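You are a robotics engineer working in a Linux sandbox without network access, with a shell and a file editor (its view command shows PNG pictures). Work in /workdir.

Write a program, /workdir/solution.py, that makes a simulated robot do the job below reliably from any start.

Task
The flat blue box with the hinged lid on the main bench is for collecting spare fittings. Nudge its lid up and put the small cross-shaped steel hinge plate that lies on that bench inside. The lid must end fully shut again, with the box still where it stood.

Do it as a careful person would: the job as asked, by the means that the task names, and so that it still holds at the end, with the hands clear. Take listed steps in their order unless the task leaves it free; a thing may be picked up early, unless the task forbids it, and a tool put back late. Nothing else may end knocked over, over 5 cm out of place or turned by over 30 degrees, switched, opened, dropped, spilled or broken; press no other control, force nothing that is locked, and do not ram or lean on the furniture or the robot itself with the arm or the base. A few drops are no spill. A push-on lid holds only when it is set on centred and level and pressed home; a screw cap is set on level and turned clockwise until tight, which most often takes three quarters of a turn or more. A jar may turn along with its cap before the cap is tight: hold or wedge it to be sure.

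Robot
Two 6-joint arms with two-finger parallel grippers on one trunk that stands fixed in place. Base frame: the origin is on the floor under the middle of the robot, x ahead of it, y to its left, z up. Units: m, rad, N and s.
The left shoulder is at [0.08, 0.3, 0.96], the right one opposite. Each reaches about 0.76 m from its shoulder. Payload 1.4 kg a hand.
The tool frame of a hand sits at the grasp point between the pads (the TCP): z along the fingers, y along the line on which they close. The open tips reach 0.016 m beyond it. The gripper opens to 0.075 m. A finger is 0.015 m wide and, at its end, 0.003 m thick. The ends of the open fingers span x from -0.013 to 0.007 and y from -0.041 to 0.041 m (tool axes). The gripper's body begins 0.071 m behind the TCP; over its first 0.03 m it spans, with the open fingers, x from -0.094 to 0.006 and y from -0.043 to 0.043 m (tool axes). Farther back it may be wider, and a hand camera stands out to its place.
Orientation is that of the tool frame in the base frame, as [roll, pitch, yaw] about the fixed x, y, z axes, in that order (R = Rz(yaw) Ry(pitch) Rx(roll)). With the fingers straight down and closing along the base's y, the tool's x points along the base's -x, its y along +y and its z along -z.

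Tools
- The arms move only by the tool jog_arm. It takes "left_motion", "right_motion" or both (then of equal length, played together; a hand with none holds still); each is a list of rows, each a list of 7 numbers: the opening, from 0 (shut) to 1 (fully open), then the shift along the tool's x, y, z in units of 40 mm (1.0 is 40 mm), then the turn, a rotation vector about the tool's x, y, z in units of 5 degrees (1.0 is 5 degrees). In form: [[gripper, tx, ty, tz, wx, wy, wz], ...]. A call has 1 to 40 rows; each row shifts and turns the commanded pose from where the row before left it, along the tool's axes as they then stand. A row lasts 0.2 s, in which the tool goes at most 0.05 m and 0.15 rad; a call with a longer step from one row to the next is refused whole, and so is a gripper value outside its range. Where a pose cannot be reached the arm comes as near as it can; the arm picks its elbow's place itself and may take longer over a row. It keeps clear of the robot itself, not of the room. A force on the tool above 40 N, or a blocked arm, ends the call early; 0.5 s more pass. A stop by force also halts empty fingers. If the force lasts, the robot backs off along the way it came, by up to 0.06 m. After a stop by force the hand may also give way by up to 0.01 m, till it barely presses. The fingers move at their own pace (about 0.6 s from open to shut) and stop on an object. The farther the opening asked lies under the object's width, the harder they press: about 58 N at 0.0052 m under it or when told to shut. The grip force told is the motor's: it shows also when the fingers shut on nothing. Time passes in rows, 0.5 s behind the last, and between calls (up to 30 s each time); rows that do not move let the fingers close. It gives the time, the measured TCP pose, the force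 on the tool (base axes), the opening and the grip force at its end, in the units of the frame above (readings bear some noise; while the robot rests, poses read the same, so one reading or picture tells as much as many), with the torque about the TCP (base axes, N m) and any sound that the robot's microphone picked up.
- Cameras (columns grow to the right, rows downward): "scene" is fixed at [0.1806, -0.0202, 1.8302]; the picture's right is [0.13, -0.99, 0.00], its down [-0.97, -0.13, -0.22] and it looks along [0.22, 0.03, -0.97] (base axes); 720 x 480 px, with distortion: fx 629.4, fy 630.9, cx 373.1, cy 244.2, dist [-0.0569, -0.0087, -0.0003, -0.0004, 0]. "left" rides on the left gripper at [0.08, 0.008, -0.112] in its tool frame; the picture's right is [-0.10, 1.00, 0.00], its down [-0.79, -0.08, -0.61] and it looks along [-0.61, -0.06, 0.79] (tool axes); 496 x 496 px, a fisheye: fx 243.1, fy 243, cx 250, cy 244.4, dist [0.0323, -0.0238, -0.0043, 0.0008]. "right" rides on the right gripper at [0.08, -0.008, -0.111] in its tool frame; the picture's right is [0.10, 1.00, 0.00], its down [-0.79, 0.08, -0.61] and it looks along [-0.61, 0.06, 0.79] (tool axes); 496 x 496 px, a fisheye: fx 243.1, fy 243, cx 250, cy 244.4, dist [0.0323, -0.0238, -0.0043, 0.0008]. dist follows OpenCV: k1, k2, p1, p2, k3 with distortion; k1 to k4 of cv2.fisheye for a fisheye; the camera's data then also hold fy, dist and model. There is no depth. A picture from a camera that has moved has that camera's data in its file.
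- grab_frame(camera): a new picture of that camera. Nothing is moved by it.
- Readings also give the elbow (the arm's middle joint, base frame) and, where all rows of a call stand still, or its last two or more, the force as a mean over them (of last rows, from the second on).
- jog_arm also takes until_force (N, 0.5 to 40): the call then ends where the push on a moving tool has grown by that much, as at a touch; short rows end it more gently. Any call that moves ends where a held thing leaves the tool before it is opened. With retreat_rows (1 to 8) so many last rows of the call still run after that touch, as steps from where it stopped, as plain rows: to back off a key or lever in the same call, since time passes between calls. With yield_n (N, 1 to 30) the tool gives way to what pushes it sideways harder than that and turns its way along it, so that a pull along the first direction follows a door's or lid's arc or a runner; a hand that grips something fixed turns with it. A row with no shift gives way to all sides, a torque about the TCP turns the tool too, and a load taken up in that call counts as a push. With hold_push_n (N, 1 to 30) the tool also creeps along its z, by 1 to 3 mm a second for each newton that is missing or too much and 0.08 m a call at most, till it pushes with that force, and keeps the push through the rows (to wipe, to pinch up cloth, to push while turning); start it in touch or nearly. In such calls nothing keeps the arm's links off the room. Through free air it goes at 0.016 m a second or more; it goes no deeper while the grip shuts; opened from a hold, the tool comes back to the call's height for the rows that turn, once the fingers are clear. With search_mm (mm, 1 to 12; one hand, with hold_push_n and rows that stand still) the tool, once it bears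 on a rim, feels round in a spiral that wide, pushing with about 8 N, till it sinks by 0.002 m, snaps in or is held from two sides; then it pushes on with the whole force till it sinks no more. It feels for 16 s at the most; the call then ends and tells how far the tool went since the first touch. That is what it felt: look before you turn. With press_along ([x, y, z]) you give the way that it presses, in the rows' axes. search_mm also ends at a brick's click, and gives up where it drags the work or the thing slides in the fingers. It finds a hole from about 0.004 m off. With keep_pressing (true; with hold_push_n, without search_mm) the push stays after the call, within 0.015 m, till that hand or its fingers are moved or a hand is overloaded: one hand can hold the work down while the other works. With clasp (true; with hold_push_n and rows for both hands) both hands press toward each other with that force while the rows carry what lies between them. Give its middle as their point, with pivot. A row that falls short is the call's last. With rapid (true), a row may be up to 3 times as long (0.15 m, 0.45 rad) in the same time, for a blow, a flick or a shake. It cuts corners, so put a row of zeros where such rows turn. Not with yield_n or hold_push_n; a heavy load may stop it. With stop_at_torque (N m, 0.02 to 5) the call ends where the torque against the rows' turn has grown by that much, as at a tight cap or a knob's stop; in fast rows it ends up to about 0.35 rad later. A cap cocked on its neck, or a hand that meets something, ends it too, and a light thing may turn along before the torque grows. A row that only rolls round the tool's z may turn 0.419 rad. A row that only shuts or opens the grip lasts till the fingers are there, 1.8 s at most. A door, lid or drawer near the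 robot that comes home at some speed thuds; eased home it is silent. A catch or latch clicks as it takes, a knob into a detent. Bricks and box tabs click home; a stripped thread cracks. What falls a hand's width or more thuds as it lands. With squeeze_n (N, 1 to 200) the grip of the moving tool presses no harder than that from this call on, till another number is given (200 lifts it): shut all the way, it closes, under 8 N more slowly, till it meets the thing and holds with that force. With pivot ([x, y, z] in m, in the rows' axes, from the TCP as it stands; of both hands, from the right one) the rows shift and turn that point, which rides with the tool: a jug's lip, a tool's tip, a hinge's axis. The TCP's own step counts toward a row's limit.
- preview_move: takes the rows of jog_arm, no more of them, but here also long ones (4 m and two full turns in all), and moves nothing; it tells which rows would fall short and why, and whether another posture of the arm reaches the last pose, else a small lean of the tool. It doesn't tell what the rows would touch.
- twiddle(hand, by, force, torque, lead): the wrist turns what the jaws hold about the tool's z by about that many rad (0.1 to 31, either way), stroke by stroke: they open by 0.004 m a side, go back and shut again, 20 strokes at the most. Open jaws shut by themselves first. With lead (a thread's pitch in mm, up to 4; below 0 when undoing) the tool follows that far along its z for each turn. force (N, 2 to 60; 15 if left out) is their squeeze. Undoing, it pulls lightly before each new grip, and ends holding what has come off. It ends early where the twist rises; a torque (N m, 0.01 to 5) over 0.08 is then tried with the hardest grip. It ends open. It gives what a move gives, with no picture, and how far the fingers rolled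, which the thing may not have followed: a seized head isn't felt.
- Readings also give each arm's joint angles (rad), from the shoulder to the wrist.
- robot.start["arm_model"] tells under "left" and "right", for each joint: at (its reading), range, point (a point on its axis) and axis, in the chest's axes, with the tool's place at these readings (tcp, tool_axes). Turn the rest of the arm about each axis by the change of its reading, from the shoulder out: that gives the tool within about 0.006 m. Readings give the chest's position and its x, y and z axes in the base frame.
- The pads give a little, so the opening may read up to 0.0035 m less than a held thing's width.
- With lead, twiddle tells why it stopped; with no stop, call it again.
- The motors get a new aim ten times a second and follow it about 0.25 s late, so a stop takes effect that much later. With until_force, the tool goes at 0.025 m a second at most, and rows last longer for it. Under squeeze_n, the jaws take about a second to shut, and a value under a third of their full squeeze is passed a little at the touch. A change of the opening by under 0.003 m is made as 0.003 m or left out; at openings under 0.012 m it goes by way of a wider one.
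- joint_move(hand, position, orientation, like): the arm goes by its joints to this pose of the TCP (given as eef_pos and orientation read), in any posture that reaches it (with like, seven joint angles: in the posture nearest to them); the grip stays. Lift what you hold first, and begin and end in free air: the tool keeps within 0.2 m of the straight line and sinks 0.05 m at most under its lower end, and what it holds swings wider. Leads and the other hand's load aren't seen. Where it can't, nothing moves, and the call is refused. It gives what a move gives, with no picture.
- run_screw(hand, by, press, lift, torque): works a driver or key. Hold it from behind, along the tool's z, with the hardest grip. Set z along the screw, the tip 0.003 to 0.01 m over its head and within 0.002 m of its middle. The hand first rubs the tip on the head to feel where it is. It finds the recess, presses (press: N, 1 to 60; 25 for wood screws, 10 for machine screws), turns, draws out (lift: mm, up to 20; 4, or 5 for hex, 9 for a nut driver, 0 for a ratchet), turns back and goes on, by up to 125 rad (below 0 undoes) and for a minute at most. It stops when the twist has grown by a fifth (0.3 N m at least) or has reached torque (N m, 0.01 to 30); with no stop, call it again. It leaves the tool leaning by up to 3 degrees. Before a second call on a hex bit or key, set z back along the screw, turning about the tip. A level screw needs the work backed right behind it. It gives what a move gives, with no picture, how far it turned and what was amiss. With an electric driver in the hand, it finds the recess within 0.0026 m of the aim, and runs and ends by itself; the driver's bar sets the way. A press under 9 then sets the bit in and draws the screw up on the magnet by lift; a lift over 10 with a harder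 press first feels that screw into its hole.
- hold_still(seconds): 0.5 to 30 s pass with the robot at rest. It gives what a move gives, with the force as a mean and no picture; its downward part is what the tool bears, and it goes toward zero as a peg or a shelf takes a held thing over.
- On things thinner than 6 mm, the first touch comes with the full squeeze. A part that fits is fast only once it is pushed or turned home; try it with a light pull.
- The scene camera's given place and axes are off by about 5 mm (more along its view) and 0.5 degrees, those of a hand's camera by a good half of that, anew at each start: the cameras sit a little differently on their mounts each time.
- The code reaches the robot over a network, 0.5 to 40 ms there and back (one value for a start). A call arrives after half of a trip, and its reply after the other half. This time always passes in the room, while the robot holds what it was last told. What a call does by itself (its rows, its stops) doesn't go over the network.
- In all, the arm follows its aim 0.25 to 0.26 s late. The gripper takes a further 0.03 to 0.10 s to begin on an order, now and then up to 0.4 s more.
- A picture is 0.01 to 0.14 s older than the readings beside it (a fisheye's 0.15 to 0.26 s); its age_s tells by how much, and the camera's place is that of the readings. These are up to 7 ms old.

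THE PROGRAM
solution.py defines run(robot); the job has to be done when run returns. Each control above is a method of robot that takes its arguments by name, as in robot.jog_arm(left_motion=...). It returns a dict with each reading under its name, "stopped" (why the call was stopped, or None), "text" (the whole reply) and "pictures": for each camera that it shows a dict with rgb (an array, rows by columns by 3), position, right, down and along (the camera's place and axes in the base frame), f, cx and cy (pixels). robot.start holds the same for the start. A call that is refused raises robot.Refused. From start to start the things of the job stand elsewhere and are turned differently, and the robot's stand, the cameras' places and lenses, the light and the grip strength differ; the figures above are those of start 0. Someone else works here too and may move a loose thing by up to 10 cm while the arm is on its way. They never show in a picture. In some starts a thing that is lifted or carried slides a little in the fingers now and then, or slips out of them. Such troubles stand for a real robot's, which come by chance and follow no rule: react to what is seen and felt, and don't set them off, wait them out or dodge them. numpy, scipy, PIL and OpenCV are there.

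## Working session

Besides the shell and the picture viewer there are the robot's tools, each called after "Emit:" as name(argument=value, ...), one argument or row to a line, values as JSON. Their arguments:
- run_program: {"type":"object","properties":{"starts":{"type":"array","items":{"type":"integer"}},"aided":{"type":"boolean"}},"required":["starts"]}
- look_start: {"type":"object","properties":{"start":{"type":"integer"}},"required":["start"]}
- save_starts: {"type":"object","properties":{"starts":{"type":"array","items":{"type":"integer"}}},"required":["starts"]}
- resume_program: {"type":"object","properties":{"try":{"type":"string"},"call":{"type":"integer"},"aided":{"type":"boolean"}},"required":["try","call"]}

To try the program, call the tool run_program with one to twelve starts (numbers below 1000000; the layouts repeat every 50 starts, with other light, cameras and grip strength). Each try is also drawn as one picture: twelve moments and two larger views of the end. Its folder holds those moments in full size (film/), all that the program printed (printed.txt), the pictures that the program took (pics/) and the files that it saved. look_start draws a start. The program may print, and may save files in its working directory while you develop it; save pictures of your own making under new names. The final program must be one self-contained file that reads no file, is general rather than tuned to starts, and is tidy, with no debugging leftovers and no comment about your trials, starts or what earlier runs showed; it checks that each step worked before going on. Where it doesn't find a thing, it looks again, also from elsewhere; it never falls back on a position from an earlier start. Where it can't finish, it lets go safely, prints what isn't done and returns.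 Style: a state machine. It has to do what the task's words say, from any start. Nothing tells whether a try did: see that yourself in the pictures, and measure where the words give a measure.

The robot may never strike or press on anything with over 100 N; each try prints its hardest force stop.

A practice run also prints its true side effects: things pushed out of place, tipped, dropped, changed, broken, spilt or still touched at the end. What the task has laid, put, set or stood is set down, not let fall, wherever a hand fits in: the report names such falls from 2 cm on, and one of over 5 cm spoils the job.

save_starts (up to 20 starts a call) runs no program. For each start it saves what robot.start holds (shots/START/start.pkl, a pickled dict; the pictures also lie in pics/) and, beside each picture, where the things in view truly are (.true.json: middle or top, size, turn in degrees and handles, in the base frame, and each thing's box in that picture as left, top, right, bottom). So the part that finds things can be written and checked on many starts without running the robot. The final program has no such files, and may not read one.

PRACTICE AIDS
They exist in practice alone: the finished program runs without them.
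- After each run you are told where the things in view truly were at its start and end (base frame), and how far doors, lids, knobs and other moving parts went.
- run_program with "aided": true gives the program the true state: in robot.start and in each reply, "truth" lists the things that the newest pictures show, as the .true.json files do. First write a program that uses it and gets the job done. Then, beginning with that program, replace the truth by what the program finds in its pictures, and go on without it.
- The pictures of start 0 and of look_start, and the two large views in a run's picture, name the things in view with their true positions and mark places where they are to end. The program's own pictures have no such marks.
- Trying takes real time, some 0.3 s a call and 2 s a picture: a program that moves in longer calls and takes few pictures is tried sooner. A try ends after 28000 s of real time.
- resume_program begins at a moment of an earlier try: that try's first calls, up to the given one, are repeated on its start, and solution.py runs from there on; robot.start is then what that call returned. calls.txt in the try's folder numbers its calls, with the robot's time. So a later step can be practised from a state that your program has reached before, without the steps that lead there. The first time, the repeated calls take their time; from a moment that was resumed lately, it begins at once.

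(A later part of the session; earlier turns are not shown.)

```bash
cd /workdir; cat src/e_arms.py src/f_plan.py
```

```text
# ---------------------------------------------------------------- moving the arms

@dataclass(frozen=True)
class Aim:
    """Where a hand's fingertips are to be, how far apart, and the force with which they press."""
    tip: np.ndarray
    axes: np.ndarray
    width: float = 0.0
    force: np.ndarray = field(default_factory=lambda: np.zeros(3))
    contact: np.ndarray = field(default_factory=lambda: np.zeros(3))     # tool axes, from the tip

    @property
    def tcp(self):
        return self.tip - self.axes @ TIP

    def moved(self, shift, **changes):
        return replace(self, tip=self.tip + shift, **changes)

    def toward(self, other, share):
        return replace(other, tip=self.tip + share * (other.tip - self.tip),
                       axes=self.axes @ turn(share * turn_vector(self.axes.T @ other.axes)),
                       width=self.width + share * (other.width - self.width),
                       force=self.force + share * (other.force - self.force))


def leaning(heading, tilt, roll=0.0):
    """Tool axes with the fingers tilted from straight down toward a heading; unrolled, the camera is underneath."""
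    return rot_z(heading) @ rot_y(-tilt) @ rot_z(roll) @ FINGERS_DOWN


class Arm:
    """One arm: what it was told, what it reads, and where its hand truly is."""

    def __init__(self, name, reply):
        self.name, self.side = name, SIDES[name]
        self.error = np.zeros(6)        # true pose less read pose, as last seen by the hand's camera
        self.bias = np.zeros(6)         # added to the joints against sag and friction
        self.mount = None
        self.read(reply)
        self.stand()
        self.aim = Aim(self.tip, self.axes, self.width)

    def read(self, reply):
        self.read_tcp = np.array(reply[self.name + "_eef_pos"])
        self.read_axes = Rotation.from_euler("xyz", reply[self.name + "_orientation"]).as_matrix()
        self.q = np.delete(reply[self.name + "_joint angles"], 2)
        self.width = reply[self.name + "_gripper_width"]
        self.push = -np.array(reply[self.name + "_ft_force"])

    def stand(self):
        """After a stop the command is where the arm stands."""
        self.command = (self.read_tcp, self.read_axes)

    def forget_error(self):
        self.error, self.bias = np.zeros(6), np.zeros(6)
        self.aim = Aim(self.tip, self.axes, self.aim.width)

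    @property
    def axes(self):
        return turn(self.error[3:]) @ self.read_axes

    @property
    def tip(self):
        return self.read_tcp + self.error[:3] + self.axes @ TIP

    @property
    def contact(self):
        return self.tip + self.axes @ self.aim.contact

    def joints(self, aim):
        """The joint readings at which the hand truly is at the aim."""
        q, _ = inverse(self.side, aim.tcp - self.error[:3], turn(-self.error[3:]) @ aim.axes)
        return np.clip(q, JOINT_LOW, JOINT_HIGH)

    def lag(self):
        """By how much the joints trail the aim."""
        return self.joints(self.aim) - self.q

    def catch_up(self):
        self.bias = np.clip(self.bias + self.lag(), -0.06, 0.06)

    def pose_at(self, q):
        """The pose to command for these joint angles, kept within their range and short of a straight arm."""
        low = JOINT_LOW + [0, 0, 0.15 + LEAST_BEND, 0, 0, 0]
        return forward(self.side, np.clip(q, low + 0.005, JOINT_HIGH - 0.005))[:2]

    def command_for(self, aim):
        """The joints are springs: they are sent beyond the aim by as much as its force needs."""
        q = self.joints(aim)
        wrench = np.r_[aim.force, np.cross(aim.axes @ (TIP + aim.contact), aim.force)]
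        return self.pose_at(q + self.bias + jacobian(self.side, q).T @ wrench / STIFFNESS)

    def steps_to(self, pose):
        return max(np.linalg.norm(pose[0] - self.command[0]) / 0.04,
                   np.linalg.norm(turn_vector(self.command[1].T @ pose[1])) / 0.13)

    def rows_to(self, pose, width, count):
        tcp, axes = self.command
        shift, spin = (pose[0] - tcp) / count, turn_vector(axes.T @ pose[1]) / count
        opening = min(max(width / FULL_OPENING, 0.0), 1.0)
        self.command = pose
        return [np.r_[opening, (axes @ turn(i * spin)).T @ shift / 0.04, np.degrees(spin) / 5].tolist()
                for i in range(count)]


class Rig:
    """The robot, moved by aims."""

    def __init__(self, robot):
        self.robot = robot
        self.arms = self.left, self.right = [Arm(name, robot.start) for name in SIDES]
        self.clicked = False
        for arm in self.arms:
            self.hand_camera(arm, robot.start["pictures"][arm.name])

    def other(self, arm):
        return self.right if arm is self.left else self.left

    def call(self, name, **arguments):
        reply = getattr(self.robot, name)(**arguments)
        self.clicked |= any("heard" in line and "click" in line for line in reply["text"].splitlines())
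        for arm in self.arms:
            arm.read(reply)
            if reply["stopped"]:
                arm.stand()
        return reply["stopped"]

    def play(self, tracks, **options):
        """Runs through lists of (pose, width), one for each moving arm, in step. Tells why it was stopped."""
        rows = {arm: [] for arm in tracks}
        for points in zip(*tracks.values()):
            count = int(max(arm.steps_to(pose) for arm, (pose, _) in zip(tracks, points))) + 1
            for arm, (pose, width) in zip(tracks, points):
                rows[arm] += arm.rows_to(pose, width, count)
        for first in range(0, len(rows[next(iter(rows))]), 40):
            motions = {arm.name + "_motion": rows[arm][first:first + 40] for arm in rows}
            stopped = self.call("jog_arm", **motions, **options)
            if stopped:
                return stopped
        return None

    def follow(self, ways, **options):
        """Takes each hand through its list of aims."""
        tracks = {arm: [(arm.command_for(aim), aim.width) for aim in way] for arm, way in ways.items()}
        for arm, way in ways.items():
            arm.aim = way[-1]
        return self.play(tracks, **options)

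    def move(self, aims, rows=1, **options):
        """Takes each hand straight to its aim, in this many rows at least."""
        rows = max(rows, *[int(np.linalg.norm(aim.tip - arm.aim.tip) / 0.012) + 1 for arm, aim in aims.items()])
        return self.follow({arm: [arm.aim.toward(aim, (i + 1) / rows) for i in range(rows)]
                            for arm, aim in aims.items()}, **options)

    def settle(self, aims, tolerance=0.0015, rows=1, tries=6):
        """Like move, and corrects till the readings agree with the aims."""
        for _ in range(tries):
            stopped = self.move(aims, rows)
            if stopped:
                raise Trouble(f"a hand was stopped ({stopped})")
            rows, off = 1, {}
            for arm, aim in aims.items():
                miss = jacobian(arm.side, arm.q) @ arm.lag()
                if np.linalg.norm(miss[:3]) > tolerance or np.linalg.norm(miss[3:]) > 9 * tolerance:
                    arm.catch_up()
                    off[arm] = aim
            aims = off
            if not aims:
                break

    def rejoin(self, arm):
        """Sends an arm that has strayed from its command back to it, in the usual posture."""
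        tcp, axes = arm.command
        self.call("joint_move", hand=arm.name, position=tcp.tolist(),
                  orientation=Rotation.from_matrix(axes).as_euler("xyz").tolist(),
                  like=np.insert(arm.joints(arm.aim), 2, 0.0).tolist())

    def scene_camera(self):
        camera = Camera(self.robot.grab_frame(camera="scene")["pictures"]["scene"])
        for arm in self.arms:
            camera.hide_balls(*arm_balls(arm.side, arm.q, arm.width))
        return camera

    def hand_camera(self, arm, picture=None):
        camera = Camera(picture or self.robot.grab_frame(camera=arm.name)["pictures"][arm.name])
        if arm.mount is None and arm.width > 0.03:
            arm.mount = find_mount(camera, arm.read_tcp, arm.read_axes, arm.width)
        if arm.mount is not None:
            camera.position = camera.position + arm.read_axes @ arm.mount
        solids = [camera.local(solid @ arm.read_axes.T + arm.read_tcp) for solid in gripper_solids(arm.width)[:-1]]
        camera.hidden = grow(camera.mask(solids), 6) | (camera.rgb.max(2) < 8)
        return camera


class Pinch:
    """A fingertip of each hand, pressed on the box's two short walls. The walls are too smooth to give a hold."""

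    def __init__(self, rig, box, aims):
        self.rig, self.box, self.aims = rig, box, aims
        self.lead = {arm: np.zeros(3) for arm in aims}

    @property
    def spacing(self):
        return np.linalg.norm(self.rig.left.contact - self.rig.right.contact)

    def squeeze(self, force, rows=2):
        """Presses with this force, and steers the fingertips back to their places along the walls."""
        if self.rig.move({arm: aim.moved(self.lead[arm], force=-force * (outward(self.box, arm) + 0.09 * UP))
                          for arm, aim in self.aims.items()}, rows):
            raise Trouble("the hands were stopped at the seam")
        along = self.box.axes[:, 1]
        for arm, aim in self.aims.items():
            self.lead[arm] += 0.8 * along * (along @ (aim.tip + aim.axes @ aim.contact - arm.contact))

    def seat(self, force):
        """Slides the fingertips down the lid's skirt till they catch on the base's rim."""
        for share in (1 / 3, 2 / 3, 1):
            self.squeeze(share * force)
        for _ in range(9):
            sliding = [arm for arm in self.aims if arm.push[2] > -6.5 and arm.contact[2] > BENCH + 0.035]
            if not sliding:
                break
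            for arm in sliding:
                self.lead[arm] -= 0.007 * UP
            self.squeeze(force, 4)

    def wedge(self, forces):
        """Presses harder and harder, with little weight on the rim, till the fingertips sink in. Then eases off."""
        for force in forces:
            before = self.spacing
            for arm in self.aims:
                self.lead[arm] += np.clip(0.0025 * (-arm.push[2] - 2), -0.005, 0.01) * UP
            self.squeeze(force)
            if before - self.spacing > 0.0025:
                break
        for share in (0.7, 0.4, 0.1):
            for arm in self.aims:
                self.lead[arm][2] *= 0.6
            self.squeeze(share * force)


# ---------------------------------------------------------------- planning

def hand_points(width):
    """Points all over the gripper's skin, in tool axes."""
    solids = gripper_solids(width)
    return np.vstack([np.linspace(solid, np.roll(solid, shift, 0), 3, endpoint=False).reshape(-1, 3)
                      for solid in solids for shift in (1, 2, 4)])


def block_gap(points, low, high):
    beyond = np.maximum(low - points, points - high)
    return np.linalg.norm(np.maximum(beyond, 0), axis=1) + np.minimum(beyond.max(1), 0)


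@dataclass
class Room:
    """What the hands have to keep clear of."""
    edge: float = BENCH_LOW[0]
    box: Place = None
    lid_angle: float = 0.0

    def box_gap(self, points):
        local, half = self.box.local(points), np.array([HALF_LENGTH, HALF_WIDTH + 0.004, 0])
        base = block_gap(local, -half, half + SEAM * UP)
        hollow = -block_gap(local, [-0.091, -0.055, -1], [0.091, 0.055, 1])
        lid = block_gap(with_lid(local, -self.lid_angle), -half + SEAM * UP, half + LID_TOP * UP)
        return min(np.maximum(base, hollow).min(), lid.min())

    def gap(self, points):
        bench = block_gap(points, [self.edge, -9, 0], [9, 9, BENCH]).min()
        return min(bench, self.box_gap(points)) if self.box else bench

    def gap_at(self, side, q, skin):
        tcp, axes, joints = forward(side, q)
        return min(self.gap(skin @ axes.T + tcp), self.gap(np.array(joints[2:])) - 0.045)


def parked(arm, wide=False):
    """An aim beside the bench, out of the scene camera's way."""
    heading = arm.side * (1.1 if wide else 0.65)
    return Aim(arm_base(arm.side) + rot_z(heading) @ [0.29, 0, 0.04], leaning(heading, 0.25), FULL_OPENING)


def lookout(arm):
    """An aim high over the bench, from which the hand's camera looks down on it."""
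    return Aim(np.array([0.5, 0.17 * arm.side, BENCH + 0.24]), leaning(-0.3 * arm.side, 0.85), FULL_OPENING)


def joint_way(room, arm, aim):
    """Joint angles that lead from where the arm is to an aim, past the bench and the box."""
    if inverse(arm.side, aim.tcp, aim.axes)[1] < -0.03:
        raise Trouble(f"the {arm.name} arm can't reach")
    start, end = arm.q, arm.joints(aim)
    skin = hand_points(max(arm.aim.width, aim.width))

    def raised(q, height):
        tcp, axes, _ = forward(arm.side, q)
        for share in (1.0, 0.6, 0.3):
            other, margin = inverse(arm.side, tcp + share * height * UP, axes)
            if margin > 0.02:
                return other
        return q

    def through(*vias):
        stops = [start, *vias, end]
        return np.vstack([np.linspace(a, b, int(abs(b - a).max() / 0.1) + 2)[1:] for a, b in zip(stops, stops[1:])])

    def gap(way):
        return min(room.gap_at(arm.side, q, skin) for q in way)

    wanted = min(0.04, gap([start]), gap([end])) - 0.004
    ways = [through()] + [through(raised(start, h), raised(end, h)) for h in (0.03, 0.07, 0.12)]
    ways.append(through(raised(start, 0.07), arm.joints(parked(arm)), raised(end, 0.07)))
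    return max(ways, key=lambda way: min(gap(way), wanted))


def plan_bearing(arms, places, spot_pairs, steep=0.2):
    """Picks a pair of spots on the lid (box axes) and the hands' attitudes to bear on them at all these places.

    Gives a score (1 is ample room and reach, 0 is none) and for each arm its spot and axes."""
    skin = hand_points(0.0)
    skin = skin[skin[:, 2] < -0.03]
    best_score, best = 0.0, None

    def attitudes(arm, spot):
        tips = [place.world(spot) for place in places]
        reach = np.mean(tips, 0) - arm_base(arm.side)
        found = []
        for heading in np.arctan2(reach[1], reach[0]) - arm.side * np.radians([0, 20, 40]):
            for tilt in np.radians([15, 22, 30, 40, 50, 58]):
                aims = [Aim(tip, leaning(heading, tilt)) for tip in tips]
                poses = [inverse(arm.side, aim.tcp, aim.axes) for aim in aims]
                score = min(min(margin for _, margin in poses) / 0.25, 1.0) - steep * tilt
                if score > 0 and all(Room(box=place).gap(skin @ aim.axes.T + aim.tcp) > 0.012
                                     for place, aim in zip(places, aims)):
                    found.append((score, aims[0].axes, [arm_balls(arm.side, q, 0.0) for q, _ in poses]))
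        return sorted(found, key=lambda option: -option[0])[:8]

    for spots in spot_pairs:
        lefts, rights = (attitudes(arm, spot) for arm, spot in zip(arms, spots))
        for left in lefts:
            for right in rights:
                room = (min(map(clearance, left[2], right[2])) - 0.012) / 0.04
                score = min(left[0], right[0], room) * (0.45 + 3 * np.linalg.norm(spots[0] - spots[1]))
                if score > best_score:
                    best_score, best = score, dict(zip(arms, zip(spots, (left[1], right[1]))))
    return best_score, best


def plan_slide(arms, start, end):
    """How far toward the end the box can be slid in one go, and how the hands bear on it for that."""
    plans = []
    for share in (1.0, 0.7, 0.4):
        places = [start.toward(end, share * k) for k in (0, 0.5, 1)]
        ways = [rot_z(angle) @ AHEAD for angle in np.radians(np.arange(0, 360, 15))]
        ways = [way / max(abs(way[0]) / 0.078, abs(way[1]) / 0.044) for way in ways
                if min((place.axes @ way)[1] for place in places) > 0.5]
        score, bearing = plan_bearing(arms, places, [(way + LID_TOP * UP, LID_TOP * UP - way) for way in ways])
        plans.append((score, places[-1], bearing))
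        if score > 0.35:
            break
    score, end, bearing = max(plans, key=lambda plan: plan[0])
    if not bearing:
        raise Trouble("the box can't be reached with both hands")
    return end, bearing


def outward(box, arm):
    """The normal of the short wall on this arm's side, with the tab facing the robot."""
    return arm.side * box.axes[:, 0]


def side_aim(box, arm, beyond, v, w, tilt, swing, width, stand_off=0.0):
    """Puts the corner of the lower fingertip at (v, w), so far beyond the arm's short wall.

    The fingers tilt toward the wall and swing toward the hinge; the upper finger stands off the wall."""
    out, back = outward(box, arm), -box.axes[:, 1]
    tilt, swing, stand_off = np.radians([tilt, swing, stand_off])
    axes = frame(np.cos(tilt) * (back * np.sin(swing) - UP * np.cos(swing)) - out * np.sin(tilt), -out)
    upper = np.sign(axes[:, 1] @ back)
    axes = turn(np.cross(upper * axes[:, 1], out) * stand_off) @ axes
    contact = np.array([0.005, -upper * (width / 2 + 0.0015), 0])
    corner = box.world([0, v, w]) + out * (HALF_LENGTH + beyond)
    return Aim(corner - axes @ contact, axes, width, contact=contact)


def fork_aim(box, arm, degrees, beyond):
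    """The open hand as a fork on the lid's side edge, its lower finger this far round the hinge."""
    last_swing = np.interp(box.x, [0.5, 0.55], [22, 33])        # fingers that point ahead reach farther
    radius, tilt, swing, stand_off = (np.interp(degrees, [15, 90], ends)
                                      for ends in ([0.088, 0.078], [50, 44], [35, last_swing], [0, 9]))
    _, v, w = HINGE + rot_x(np.radians(degrees)) @ [0, radius, 0]
    beyond -= FULL_OPENING * np.sin(np.radians(stand_off))
    return side_aim(box, arm, beyond, v, w, tilt, swing, FULL_OPENING, stand_off)


@dataclass(frozen=True)
class Grasp:
    """A way to take the plate by its bar."""
    arm: Arm
    plate: Place
    quarters: int           # even: by the bar's ends; odd: by its sides, standing on the wing
    tilt: float

    @property
    def span(self):
        return 2 * (BAR[0] if self.quarters % 2 else BAR[1])

    @property
    def aim(self):
        height = 0.001 + 0.006 * abs(np.sin(self.tilt)) + WING[2] * (self.quarters % 2)
        return Aim(self.plate.centre + height * UP, leaning(self.plate.yaw + self.quarters * np.pi / 2, self.tilt),
                   self.span + 0.022)

    @property
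    def held(self):
        """The held plate's corners, in tool axes from the tip."""
        return (self.plate.world(np.vstack(PLATE_SOLIDS)) - self.aim.tip) @ self.aim.axes

    def putting(self, point, axes):
        """The aim at which the held plate touches down on this point."""
        return Aim(point - (self.held @ axes.T)[:, 2].min() * UP, axes)


def room_for(room, arm, aims):
    """1 where the arm has ample reach and room at all these aims, 0 or less where it has none."""
    score = 1.0
    for aim in aims:
        q, margin = inverse(arm.side, aim.tcp, aim.axes)
        if margin < 0.04:
            return 0.0
        skin = hand_points(aim.width)
        points = skin @ aim.axes.T + aim.tcp
        score = min(score, margin / 0.25, room.box_gap(points) / 0.02,
                    (points[skin[:, 2] < -0.04, 2].min() - BENCH) / 0.02)
    return score


def plan_grasps(room, arms, plate):
    """The best grasp of each kind, with scores, the best first."""
    found = []
    for arm in arms:
        for quarters in range(4):
            grasps = [Grasp(arm, plate, quarters, tilt) for tilt in np.radians(np.arange(-20, 46, 4))]
            scores = [room_for(room, arm, [grasp.aim, grasp.aim.moved(0.04 * UP)]) for grasp in grasps]
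            found.append(max(((score * (1 - 0.6 * abs(grasp.tilt - 0.15) - 0.05 * (quarters % 2)), grasp)
                              for score, grasp in zip(scores, grasps)), key=lambda option: option[0]))
    return sorted((option for option in found if option[0] > 0.1), key=lambda option: -option[0])


def plan_put(room, grasp, points):
    """The aim at which the held plate is best set down on one of these points, or None."""
    arm, options = grasp.arm, []
    for point in points:
        reach = point - arm_base(arm.side)
        for swing in np.radians(np.arange(-100, 101, 20)):
            for tilt in np.radians(np.arange(-10, 41, 5)):
                aim = grasp.putting(point, leaning(np.arctan2(reach[1], reach[0]) + swing, tilt))
                if abs(tilt - grasp.tilt) < 0.55:
                    score = room_for(room, arm, [replace(aim, width=grasp.span + 0.012), aim.moved(0.06 * UP)])
                    options.append((score * (1 - abs(tilt - grasp.tilt) - 0.05 * abs(swing)), aim))
    score, aim = max(options, key=lambda option: option[0])
    return aim if score > 0.1 else None


def plan_draw(room, arms, plate, ends):
    """The arm, its axes and the one of these ends with which a fingertip best draws the plate there; or None."""
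    top, options = BAR[2] * UP, []
    for end in ends:
        way = np.linspace(plate.centre, end.centre, 12)
        room_left = min(1.0, (room.box_gap(way + SEAM * UP) - 0.02) / 0.02)
        for arm in arms if room_left > 0 else ():
            reach = plate.centre - arm_base(arm.side)
            for swing, tilt, roll in corners([-0.5, 0, 0.5], [0.2, 0.4, 0.6, 0.75, 0.9, 1.0], [-1, 0, 1]):
                axes = leaning(np.arctan2(reach[1], reach[0]) + swing, tilt, roll)
                aims = [Aim(point + top, axes) for point in (way[0], way[0] + 0.03 * UP, way[4], way[-1])]
                score = min(room_left, room_for(room, arm, aims)) * (1 - 0.3 * tilt - 0.1 * abs(roll))
                options.append((score - 0.3 * plate.distance(end), score, (arm, axes, end)))
    return max((option for option in options if option[1] > 0.1), key=lambda option: option[0], default=[None])[-1]
```

```bash
cd /workdir; cat src/g_job.py
```

```text
# ---------------------------------------------------------------- the job

SLIDE_PRESS = 9.0           # N with which each hand bears on the lid to slide the box
DRAW_PRESS = 6.0            # N with which a fingertip bears on the plate to draw it along
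WEDGE_V = 0.034             # how far toward the tab the fingertips enter the seam
FORK_IN = -0.018            # where the forks' tips are, from the lid's side edges
PLATE_MATCH = 0.7           # a picture that matches less than this doesn't show the plate
WIDEST_SEAM = 0.003         # a wider dark band under the lid is a gap
SURE_OF_TAB = 15            # so many edge points tell the tab from the hinge

# How often each state may be entered.
STOWING = {"see_plate": 40, "draw_plate": 8, "bring_box": 14, "unlatch": 5, "raise_lid": 4, "pick_plate": 8}
TRIES = {"start": 1, "recover": 40, "see_box": 70, **STOWING, "put_plate": 10, "put_plate_back": 3,
         "lower_lid": 4, "press_lid": 4, "return_box": 14}


class Job:
    """Each state is a method that returns the name of the next."""

    def __init__(self, robot):
        self.rig = Rig(robot)
        self.room = Room()
        self.tries = dict(TRIES)
        self.scene = None           # the newest scene picture
        self.home = None            # where the box stood
        self.spot = None            # where it is opened, with its tab toward the robot
        self.tab_votes = 0.0        # the evidence that the tab is on the side where it is taken to be
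        self.plate = None           # where the plate was last seen on the bench
        self.grasp = None
        self.way_out = {}           # the shifts by which hands in touch with something back off
        self.shut = True
        self.touched = self.stowed = self.given_up = False

    @property
    def box(self):
        return self.room.box

    @property
    def lid_up(self):
        return self.room.lid_angle > AJAR

    @property
    def at_home(self):
        """Whether the box stands where it stood; a miss that several slides didn't mend is left."""
        slack = 1 + 0.15 * (TRIES["return_box"] - self.tries["return_box"])
        return self.box.distance(self.home) < 0.004 * slack and abs(self.box.turn_to(self.home)) < 0.03 * slack

    @property
    def holding(self):
        return bool(self.grasp) and abs(self.grasp.arm.width - self.grasp.span) < 0.007

    # ---- looking

    def count_tab_votes(self, fit):
        """Weighs on which side the tab is. Tells whether the box was taken the wrong way round."""
        self.tab_votes += fit.tab_votes()
        if self.tab_votes >= -2:
            return False
        self.tab_votes = -self.tab_votes
        self.room.box, self.home = (replace(place, yaw=wrap(place.yaw + np.pi)) for place in (self.box, self.home))
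        return True

    def views(self):
        """Pictures of the bench: the one at hand, one with the arms farther aside, and one from each hand."""
        yield self.scene
        self.park(wide=True)
        yield self.rig.scene_camera()
        for arm in self.rig.arms:
            self.travel({arm: lookout(arm)})
            self.sight(arm)
            yield self.true_camera(arm, self.rig.hand_camera(arm))
            self.park()

    def true_camera(self, arm, camera):
        return Fit(camera, arm.read_tcp, self.box, arm.error, np.ones(6)).corrected_camera()

    def plate_inside(self, camera):
        reach = np.array([0.13, 0.13])
        plate, match = find_plate(camera, self.box.centre[:2] - reach, self.box.centre[:2] + reach, level=BENCH + FLOOR)
        return match > 0.6 and (abs(self.box.local(plate.centre)[:2]) < [0.09, 0.055]).all()

    def sight(self, arm):
        """Finds where a hand truly is, from the box in its picture."""
        camera = self.rig.hand_camera(arm)
        for guess in (arm.error, np.zeros(6)):
            fit = BoxFit(camera, arm.read_tcp, self.box, self.room.lid_angle, guess, [0.012] * 3 + [0.07] * 3)
            if fit.sound and np.linalg.norm(fit.x[:3]) < 0.045:
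                if self.shut and self.tab_votes < 3 * SURE_OF_TAB and self.count_tab_votes(fit):
                    raise Trouble("the tab is on the other side")
                arm.error = fit.x
                return fit
        raise Trouble(f"the {arm.name} hand's camera doesn't find the box where it was")

    def sight_both(self):
        for arm in self.rig.arms:
            self.sight(arm)

    def check_lid(self):
        """Looks at the seam from low down, at a corner beside the tab, to tell whether the lid is shut."""
        for arm in (self.rig.right, self.rig.left):
            spot = self.box.world([0.11 * arm.side, 0.1, 0.1])
            self.travel({arm: Aim(spot, leaning(-0.9 * arm.side, 0.9), FULL_OPENING)})
            height = self.sight(arm).gap_height()
            if height is not None:
                self.shut = height < WIDEST_SEAM
                self.room.lid_angle = 0.0 if self.shut else AJAR
                return
            self.park()
        raise Trouble("the seam is not to be seen")

    def sight_plate(self, arm):
        """Finds where a hand truly is, from the plate in its picture."""
        camera = self.rig.hand_camera(arm)
        near = self.plate.centre[:2]
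        plate, _ = find_plate(self.true_camera(arm, camera), near - 0.07, near + 0.07, 0.001)
        guess = arm.error + np.r_[self.plate.centre - plate.centre, np.zeros(3)]
        fit = PlateFit(camera, arm.read_tcp, self.plate, guess, [0.01, 0.01, 0.006, 0.04, 0.04, 0.15])
        if fit.match < PLATE_MATCH or np.linalg.norm(fit.x[:3]) > 0.045 or abs(fit.x[5]) > 0.25:
            raise Trouble("the plate is no longer where it was")
        arm.error = fit.x

    # ---- moving

    def travel(self, aims):
        """Takes hands through free air to new aims."""
        ways = {arm: joint_way(self.room, arm, aim) for arm, aim in aims.items()}
        count = max(map(len, ways.values()))
        tracks = {}
        for arm, way in ways.items():
            picks = np.minimum(np.arange(count), len(way) - 1)
            tracks[arm] = [(arm.pose_at(q + arm.bias), aims[arm].width) for q in way[picks]]
            arm.aim = aims[arm]
        stopped = self.rig.play(tracks)
        if stopped:
            raise Trouble(f"a hand was stopped on its way ({stopped})")

    def park(self, wide=False):
        aims = {arm: parked(arm, wide) for arm in self.rig.arms}
        aims = {arm: aim for arm, aim in aims.items() if np.linalg.norm(aim.tip - arm.aim.tip) > 0.01}
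        if aims:
            self.travel(aims)
        for arm in aims:
            if arm.steps_to((arm.read_tcp, arm.read_axes)) > 1.5:
                self.rig.rejoin(arm)

    def back_off(self):
        """Takes the force off the hands and draws them out of touch."""
        way_out, self.way_out = self.way_out, {}
        if way_out:
            self.rig.move({arm: Aim(arm.tip, arm.aim.axes, arm.aim.width) for arm in way_out}, 3)
            self.rig.settle({arm: arm.aim.moved(shift) for arm, shift in way_out.items()}, 0.008, tries=4)

    def drag(self, aims_at, press):
        """Fingertips that hover near aims_at(0) bear down there and move on to aims_at(1)."""
        rig, first, last = self.rig, aims_at(0.0), aims_at(1.0)
        rig.settle({arm: aim.moved(0.014 * UP) for arm, aim in first.items()}, 0.0025)
        self.way_out = {arm: 0.035 * UP for arm in first}
        lead = {arm: 0.002 * UP for arm in first}
        count = int(max(np.linalg.norm(last[arm].tip - first[arm].tip) for arm in first) / 0.035) + 1
        for step in range(count + 6):
            aims = aims_at(min(step / count, 1.0))
            stopped = rig.move({arm: aim.moved(lead[arm], force=-press * UP) for arm, aim in aims.items()},
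                               5 if step == 0 else 1)
            misses = {arm: (aim.tip - arm.tip) * [1, 1, 0] for arm, aim in aims.items()}
            worst = max(map(np.linalg.norm, misses.values()))
            if stopped or worst > 0.045 or step >= count and worst < 0.002:
                break
            for arm in first:
                lead[arm] += 0.8 * misses[arm]
        rig.move({arm: replace(arm.aim, tip=np.r_[arm.tip[:2], arm.aim.tip[2]]) for arm in first}, 2)
        self.back_off()

    def slide(self, end):
        """Both hands bear on the lid and take the box along, toward this end."""
        start = self.box
        end, bearing = plan_slide(self.rig.arms, start, end)
        length = max(np.linalg.norm(end.world(spot) - start.world(spot)) for spot, _ in bearing.values())
        stretch = 1 + min(0.004 / length, 0.5)          # the fingers give, so the box trails them

        def aims_at(share):
            place = start.toward(end, share * stretch)
            return {arm: Aim(place.world(spot), axes) for arm, (spot, axes) in bearing.items()}

        self.travel({arm: aim.moved(0.04 * UP) for arm, aim in aims_at(0).items()})
        self.sight_both()
        self.touched = True
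        self.drag(aims_at, SLIDE_PRESS)
        self.room.box = end

    def next_slide(self, goal):
        """The next place on the way to a goal. The box is turned far only at the work spot, which has room."""
        turning = self.box.turn_to(goal)
        if abs(turning) < 0.3:
            return goal
        if self.box.distance(self.spot) > 0.03:
            return replace(self.spot, yaw=self.box.yaw)
        return replace(self.spot, yaw=self.box.yaw + turning / np.ceil(abs(turning) / 1.15))

    def plate_in_the_way(self):
        """Whether the box would meet the plate, or leave no room to take it."""
        track = np.linspace(self.box.centre, self.spot.centre, 10)
        grasps = plan_grasps(Room(self.room.edge, self.spot, WIDE_OPEN), self.rig.arms, self.plate)
        swept = min(Room(box=replace(self.box, x=x, y=y)).box_gap([self.plate.centre + SEAM * UP]) for x, y, _ in track)
        return swept < 0.045 or self.plate.distance(self.spot) < 0.165 or not grasps or grasps[0][0] < 0.55

    # ---- states

    def start(self):
        self.rig.move({arm: arm.aim.moved(0.1 * UP) for arm in self.rig.arms})
        return "see_box"

    def see_box(self):
        """Finds the box and its lid in the scene picture, with the hands away."""
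        for wide in (False, True):
            self.park(wide)
            self.scene = self.rig.scene_camera()
            fit = find_box(self.scene, self.box, may_be_open=not self.shut)
            if fit:
                break
        else:
            raise Trouble("the box is not to be seen")
        self.room.box, self.room.lid_angle = fit.place(), fit.lid_angle
        if not self.touched:
            self.home, self.room.edge = self.box, find_bench_edge(self.scene, self.box)
            self.spot = Place(max(self.room.edge + 0.062, 0.48), 0.0, np.pi / 2)
        if self.shut:
            self.count_tab_votes(fit)
        if not self.given_up and (self.lid_up or not self.stowed):
            return "see_plate"
        return self.next_to_tidy()

    def next_to_tidy(self):
        if self.lid_up:
            return "lower_lid"
        if not self.shut and self.tries["press_lid"]:
            return "press_lid"
        return None if self.at_home else "return_box"

    def see_plate(self):
        """Finds the plate, in the box or on the bench, and picks the next step toward stowing it."""
        for camera in self.views():
            self.stowed = self.lid_up and self.plate_inside(camera)
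            if self.stowed:
                self.park()
                return self.next_to_tidy()
            plate, match = find_plate(camera, (self.room.edge - 0.04, BENCH_LOW[1]))
            if match > PLATE_MATCH:
                break
        else:
            raise Trouble("the plate is not to be seen")
        self.plate = plate
        self.park()
        if self.lid_up:
            grasps = plan_grasps(self.room, self.rig.arms, plate)
            return "pick_plate" if grasps and (grasps[0][0] > 0.4 or not self.tries["draw_plate"]) else "draw_plate"
        if self.plate_in_the_way() and self.tries["draw_plate"] > 3:
            return "draw_plate"
        slack = 1 if self.shut else 1.6
        miss = abs(self.box.x - self.spot.x), abs(self.box.y - self.spot.y), abs(self.box.turn_to(self.spot))
        if (miss > slack * np.array([0.012, 0.025, 0.06])).any():
            return "bring_box"
        return "unlatch" if self.shut else "raise_lid"

    def draw_plate(self):
        """A fingertip draws the plate to a free place within easy reach."""
        plate = self.plate
        ends = [Place(max(self.room.edge + x, 0.44), y, plate.yaw) for x in (0.06, 0.1) for y in (0.22, 0.27)]
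        plan = plan_draw(self.room, self.rig.arms, plate, ends)
        if not plan:
            raise Trouble("the plate is out of reach")
        arm, axes, end = plan
        top = (BAR[2] + 0.006 * abs(axes[2, 0])) * UP

        def aims_at(share):
            return {arm: Aim(plate.toward(end, share).centre + top, axes)}

        self.travel({arm: aims_at(0)[arm].moved(0.06 * UP)})
        self.sight_plate(arm)
        self.rig.settle({arm: aims_at(0)[arm].moved(0.03 * UP)}, 0.003)
        self.sight_plate(arm)
        self.drag(aims_at, DRAW_PRESS)
        return "see_box"

    def bring_box(self):
        self.slide(self.next_slide(self.spot))
        return "see_box"

    def come_beside(self, aims):
        """Brings both hands in from the sides, to just short of these aims."""
        out = {arm: outward(self.box, arm) for arm in aims}
        self.travel({arm: aim.moved(0.06 * out[arm] - 0.02 * AHEAD + 0.005 * UP) for arm, aim in aims.items()})
        self.sight_both()
        self.rig.settle({arm: aim.moved(0.018 * out[arm]) for arm, aim in aims.items()}, 0.003)
        self.sight_both()
        self.way_out = {arm: 0.045 * out[arm] for arm in aims}
        self.rig.settle({arm: aim.moved(0.004 * out[arm]) for arm, aim in aims.items()})

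    def unlatch(self):
        """A fingertip on either side wedges into the seam and nudges the lid off its catch."""
        wedges = {arm: side_aim(self.box, arm, 0.0, WEDGE_V, 0.051, 45, 25, 0.04, 8) for arm in self.rig.arms}
        self.come_beside(wedges)
        if self.tab_votes < SURE_OF_TAB:
            raise Trouble("the tab can't be told from the hinge")
        self.touched, self.shut = True, False
        pinch = Pinch(self.rig, self.box, wedges)
        pinch.seat(12)
        pinch.wedge(range(14, 29, 2))
        self.back_off()
        return "see_box"

    def forks(self, degrees, beyond):
        return {arm: fork_aim(self.box, arm, degrees, beyond) for arm in self.rig.arms}

    def swing_lid(self, way):
        """The forks follow a list of (degrees, beyond), and draw out to the sides."""
        for degrees, beyond in way:
            self.rig.settle(self.forks(degrees, beyond), 0.003, rows=2, tries=2)
        self.back_off()
        return "see_box"

    def raise_lid(self):
        """The lower fingers slip into the gap and take the lid round to its stop."""
        self.check_lid()
        if self.shut:
            raise Trouble("the lid is still on its catch")
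        self.come_beside(self.forks(6, 0.0))
        Pinch(self.rig, self.box, self.forks(6, 0.0)).seat(8)
        entry = [(7, -0.006), (10, -0.009), (13, -0.013)]
        return self.swing_lid(entry + [(degrees, FORK_IN) for degrees in range(17, 98, 8)])

    def lower_lid(self):
        """The forks take the standing lid and ease it down onto its catch."""
        self.come_beside(self.forks(97, 0.008))
        leaving = [(11, -0.014), (7, -0.008), (4, -0.003), (2.5, 0.005)]
        return self.swing_lid([(degrees, FORK_IN) for degrees in range(97, 16, -8)] + leaving)

    def pick_plate(self):
        grasp = plan_grasps(self.room, self.rig.arms, self.plate)[0][1]
        rig, arm, aim = self.rig, grasp.arm, grasp.aim
        self.travel({arm: aim.moved(0.06 * UP)})
        self.sight_plate(arm)
        rig.settle({arm: aim.moved(0.025 * UP)}, 0.002)
        self.sight_plate(arm)
        rig.settle({arm: aim.moved(0.014 * UP)})
        self.way_out = {arm: 0.04 * UP}
        bias = arm.bias
        rig.settle({arm: aim}, rows=3, tries=3)
        rig.move({arm: replace(arm.aim, width=0.0)})
        rig.call("hold_still", seconds=0.5)
        arm.bias = bias
        self.grasp = grasp
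        rig.settle({arm: arm.aim.moved(0.02 * UP)}, 0.004, 3)
        if not self.holding:
            raise Trouble("the plate is not in the fingers")
        return "put_plate"

    def carry_to(self, aim, sight):
        """Carries the plate just above the height of the box's rim, sets it down at the aim and lets go."""
        rig, grasp = self.rig, self.grasp
        arm = grasp.arm
        over = grasp.putting(np.r_[aim.tip[:2], BENCH + SEAM + 0.008], aim.axes)
        self.way_out = {}
        rig.settle({arm: grasp.putting(np.r_[arm.aim.tip[:2], BENCH + SEAM + 0.008], arm.aim.axes)}, 0.003)
        sight(arm)
        for share in (0.33, 0.5, 1.0):
            rig.settle({arm: arm.aim.toward(over, share)}, 0.004)
        sight(arm)
        rig.settle({arm: aim.moved(0.012 * UP)}, 0.002)
        bias = arm.bias
        rig.settle({arm: aim.moved(-0.001 * UP)}, rows=3, tries=3)
        rig.move({arm: replace(arm.aim, width=grasp.span + 0.014)}, 4)
        arm.bias, self.grasp, self.way_out = bias, None, {arm: 0.08 * UP}
        self.back_off()
        return "see_box"

    def put_plate(self):
        aim = plan_put(self.room, self.grasp, [self.box.world([u, 0.008, FLOOR]) for u in (-0.03, 0, 0.03)])
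        if not aim:
            return "put_plate_back"
        return self.carry_to(aim, self.sight)

    def put_plate_back(self):
        return self.carry_to(self.grasp.putting(self.grasp.plate.centre, self.grasp.aim.axes), lambda arm: None)

    def press_lid(self):
        """Both hands press the lid home near its tab, harder and harder till the catch clicks."""
        rig, box = self.rig, self.box
        self.room.lid_angle = AJAR
        spots = [[with_lid([arm.side * u, 0.04, LID_TOP], AJAR) for arm in rig.arms] for u in (0.06, 0.075)]
        _, bearing = plan_bearing(rig.arms, [box], spots, steep=0.6)
        if not bearing:
            raise Trouble("the lid can't be reached with both hands")
        aims = {arm: Aim(box.world(spot), axes) for arm, (spot, axes) in bearing.items()}
        above = {arm: aim.moved(0.04 * UP) for arm, aim in aims.items()}
        self.travel(above)
        self.sight_both()
        rig.settle({arm: aim.moved(0.012 * UP) for arm, aim in aims.items()}, 0.003)
        self.way_out = {arm: 0.045 * UP for arm in aims}
        rig.clicked = False
        for force in range(3, 22, 2):
            if rig.move({arm: replace(aim, force=-force * UP) for arm, aim in aims.items()}, 3) or rig.clicked:
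                break
        self.back_off()
        self.park()
        self.check_lid()
        if not self.shut:
            raise Trouble("the lid didn't catch")
        return "see_box"

    def return_box(self):
        self.slide(self.next_slide(self.home))
        return "see_box"

    # ---- running the states

    def recover(self):
        """Gets the hands out of touch, and gives the state to go on with."""
        if self.holding:
            return "put_plate"
        if self.grasp:
            self.way_out, self.grasp = {self.grasp.arm: 0.05 * UP}, None
        self.back_off()
        for arm in self.rig.arms:
            arm.forget_error()
        return "see_box"

    def step(self, state):
        """Runs a state, or finds the way on when it has been tried too often."""
        if not self.tries[state]:
            self.given_up = True
            return "put_plate_back" if state == "put_plate" else "see_box" if state in STOWING else None
        self.tries[state] -= 1
        try:
            return getattr(self, state)()
        except (Trouble, self.rig.robot.Refused) as trouble:
            print(f"{state}: {trouble}")
            return "recover"

    def let_go(self):
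        if self.grasp:
            arm = self.grasp.arm
            self.rig.move({arm: replace(arm.aim, width=self.grasp.span + 0.014)}, 4)
            self.way_out = {arm: 0.08 * UP}
        self.back_off()
        self.park()

    def left_undone(self):
        checks = (("the plate is not in the box", self.stowed), ("the lid is not shut", self.shut),
                  ("the box is not back in its place", not self.touched or self.at_home))
        return [words for words, done in checks if not done]


def run(robot):
    job, state = Job(robot), "start"
    try:
        while state:
            state = job.step(state)
        job.let_go()
    except (Trouble, robot.Refused) as trouble:
        print(f"the hands could not be taken clear: {trouble}")
    undone = job.left_undone()
    print("Not done: " + "; ".join(undone) if undone else "Done: the plate is in the box, which is shut and in its place.")
```

```bash
cd /workdir; cat dev/z_dev.py; echo ------; cat dev/x2.py; echo ------; cat dev/sm.py; ls runs | tail -8
```

```text
# ======== development wrapper ========
import pickle, time
np.set_printoptions(precision=4,suppress=True,linewidth=200)
class Spy:
    def __init__(s,robot):
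        s.r=robot;s.start=robot.start;s.Refused=robot.Refused;s.log=[('start',{},robot.start)];s.truth=robot.start.get('truth');s.t=0
    def __getattr__(s,name):
        def f(**k):
            o=getattr(s.r,name)(**k);s.log.append((name,k,o));s.truth=o.get('truth') or s.truth;s.t=o.get('time_s',s.t)
            if o.get('stopped') or 'short' in o['text']: print('!!',len(s.log)-1,str(o['stopped'])[:100],[l[:160] for l in o['text'].split('\n') if 'short' in l])
            for l in o['text'].split('\n'):
                if 'heard' in l: print('   ',len(s.log)-1,l[:60])
            return o
        return f
    def thing(s,n): return next((x for x in s.truth or [] if x['name']==n and 'centre' in x),None)
    def box(s):
        B,L=s.thing('lunch box'),s.thing('lunch box lid')
        if not B or not L: return None
        d=np.array(L['pivot'])-B['centre'];y=np.arctan2(-d[1],-d[0])-np.pi/2;ax=L['axis'];y2=np.arctan2(ax[1],ax[0])
        return Place(*B['centre'][:2],y+wrap(y2-y,np.pi))
    def lid(s): return (s.thing('lunch box lid') or {}).get('now')
    def say(s):
        b=s.box();P=s.thing('hinge plate')
        return '#%d t%.0f '%(len(s.log)-1,s.t)+('' if b is None else 'true %s lid %s tilt %s'%(fp(b),s.lid(),s.thing('lunch box')['tilt']))+('' if P is None else ' plate %s t%s'%(P['centre'],P['tilt']))
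def fp(b): return 'None' if b is None else '(%.0f %.0f %.1f)'%(b.x*1e3,b.y*1e3,np.degrees(b.yaw))
def mm(v): return '['+' '.join('%.0f'%x for x in np.asarray(v)*1e3)+']'
def nn(v): return '['+' '.join('%.0f'%x for x in np.asarray(v))+']'
def drawfit(fit,name):
    cam=fit.camera;im=cv2.resize(cam.rgb[...,::-1].copy(),None,fx=2,fy=2,interpolation=cv2.INTER_CUBIC)
    for S in fit.solids:
        cv2.drawContours(im,[c*2 for c in cv2.findContours(cam.mask([fit.in_camera(S,fit.x)]),cv2.RETR_LIST,cv2.CHAIN_APPROX_NONE)[0]],-1,(0,0,255),1)
    for R,c in((fit.edge_rays,(0,255,0)),(fit.seam_rays,(0,255,255))):
        for p in cam.pixels(R) if len(R) else []: cv2.circle(im,tuple(((p+.5)*2).astype(int)),1,c,-1)
    cv2.drawContours(im,[c*2 for c in cv2.findContours(cam.hidden,cv2.RETR_LIST,cv2.CHAIN_APPROX_NONE)[0]],-1,(255,0,255),1)
    cv2.imwrite(name,im)
SPY=None;JOB=None;DRAW=False
def after(cls,name,fn):
    old=getattr(cls,name)
    def new(self,*a,**k):
        try: r=old(self,*a,**k)
        except Trouble as e: print('TROUBLE in',name,e,SPY.say());raise
        fn(self,r,*a,**k);return r
    setattr(cls,name,new)
_ji=Job.__init__
def _init(self,robot):
    global JOB;JOB=self;_ji(self,robot)
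Job.__init__=_init
_bi=BoxFit.__init__
def _binit(self,*a,**k):
    _bi(self,*a,**k)
    if self.camera.fisheye and (DRAW or not self.sound) or not self.camera.fisheye and self.lid_angle and DRAW: drawfit(self,'fit%03d.png'%(len(SPY.log)-1))
BoxFit.__init__=_binit
_run=run
def run(robot):
    global SPY;SPY=Spy(robot);t=time.process_time()
    resume_fix(SPY)
    try: main(SPY)
    finally: pickle.dump(SPY.log,open('log.pkl','wb'));print('end',SPY.say(),'cpu %.0f'%(time.process_time()-t))
def main(robot): _run(robot)
def resume_fix(robot):
    "a resumed run has no start pictures"
    if 'left' not in robot.start.get('pictures',{}):
        robot.start=dict(robot.start);P={}
        for h in SIDES: P[h]=robot.grab_frame(camera=h)['pictures'][h]
        robot.start['pictures']=P
import builtins
_out=[]
def print(*a,**k):
    _out.append(' '.join(map(str,a)))
_run2=run
def run(robot):
    try: _run2(robot)
    finally:
        open('full.txt','w').write('\n'.join(_out))
        builtins.print(' / '.join(l[:70] for l in _out if l.split(':')[0] in TRIES or l.startswith(('!!','Done','Not done','end')))[-600:])
------
DRAW=False
STATES='see_box see_plate put_plate_back draw_plate bring_box unlatch raise_lid pick_plate put_plate lower_lid press_lid return_box'.split()
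for n in STATES: after(Job,n,lambda j,r,n=n:print(n,'->',r,*(('seen',fp(j.box),'lid %.0f'%np.degrees(j.room.lid_angle),'votes %.0f'%j.tab_votes) if n=='see_box' else ('plate',fp(j.plate)) if n=='see_plate' else ()),SPY.say()))
after(Job,'sight',lambda j,f,arm:print('  sight',len(SPY.log)-1,arm.name,mm(arm.error[:3]),np.degrees(arm.error[3:]).round(1),'m%d/%d+%d'%(f.matches,len(f.edge_rays),len(f.seam_rays))))
after(BoxFit,'gap_height',lambda f,h:print('  gap',h and round(h*1e3,1),SPY.lid()))
_pi=PlateFit.__init__
def _pinit(f,*a):
    _pi(f,*a);cam=f.camera;im=cv2.resize(cam.rgb[...,::-1].copy(),None,fx=2,fy=2,interpolation=cv2.INTER_CUBIC)
    for S in PLATE_GREY: cv2.drawContours(im,[c*2 for c in cv2.findContours(cam.mask([f.in_camera(S,f.x)]),cv2.RETR_LIST,cv2.CHAIN_APPROX_NONE)[0]],-1,(0,0,255),1)
    cv2.imwrite('fit%03d.png'%(len(SPY.log)-1),im);print('  platefit',len(SPY.log)-1,mm(f.guess[:3]),mm(f.x[:3]),np.degrees(f.x[3:]).round(1),'match %.2f'%f.match,'doubt',mm(getattr(f,'doubt',np.zeros(3))[:3]*10))
PlateFit.__init__=_pinit
def tr(rig,r,aims,*a,**k):
    j=JOB
    if j.way_out and j.state in TRACE:
        print('    ',len(SPY.log)-1,fp(SPY.box()),SPY.lid(),*['| %s p%s w%.0f'%(mm(j.box.local(arm.contact)),nn(arm.push@j.box.axes),arm.width*1e3) for arm in aims])
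after(Rig,'move',tr)
TRACE=('raise_lid','lower_lid','unlatch','press_lid')
_st=Job.step
def _step(j,state):
    j.state=state;return _st(j,state)
Job.step=_step
------
import sys,glob,re
for d in sorted(glob.glob('/workdir/runs/%s*'%sys.argv[1])):
    T=open(d+'/full.txt').read().split('\n');print('==',d[14:])
    for l in T:
        if l.startswith('     ') or re.match(r'  (sight|platefit)|see_plate|TROUBLE|    \d+ heard: $',l) or not l: continue
        if l.startswith('see_box ->') and len(sys.argv)<3: continue
        print(l.replace(' -> see_box','').replace('tilt 0 ','')[:140])
062_start72
063_start72
064_start72
065_start72
066_start2
066_start30
066_start72
066_start9
```

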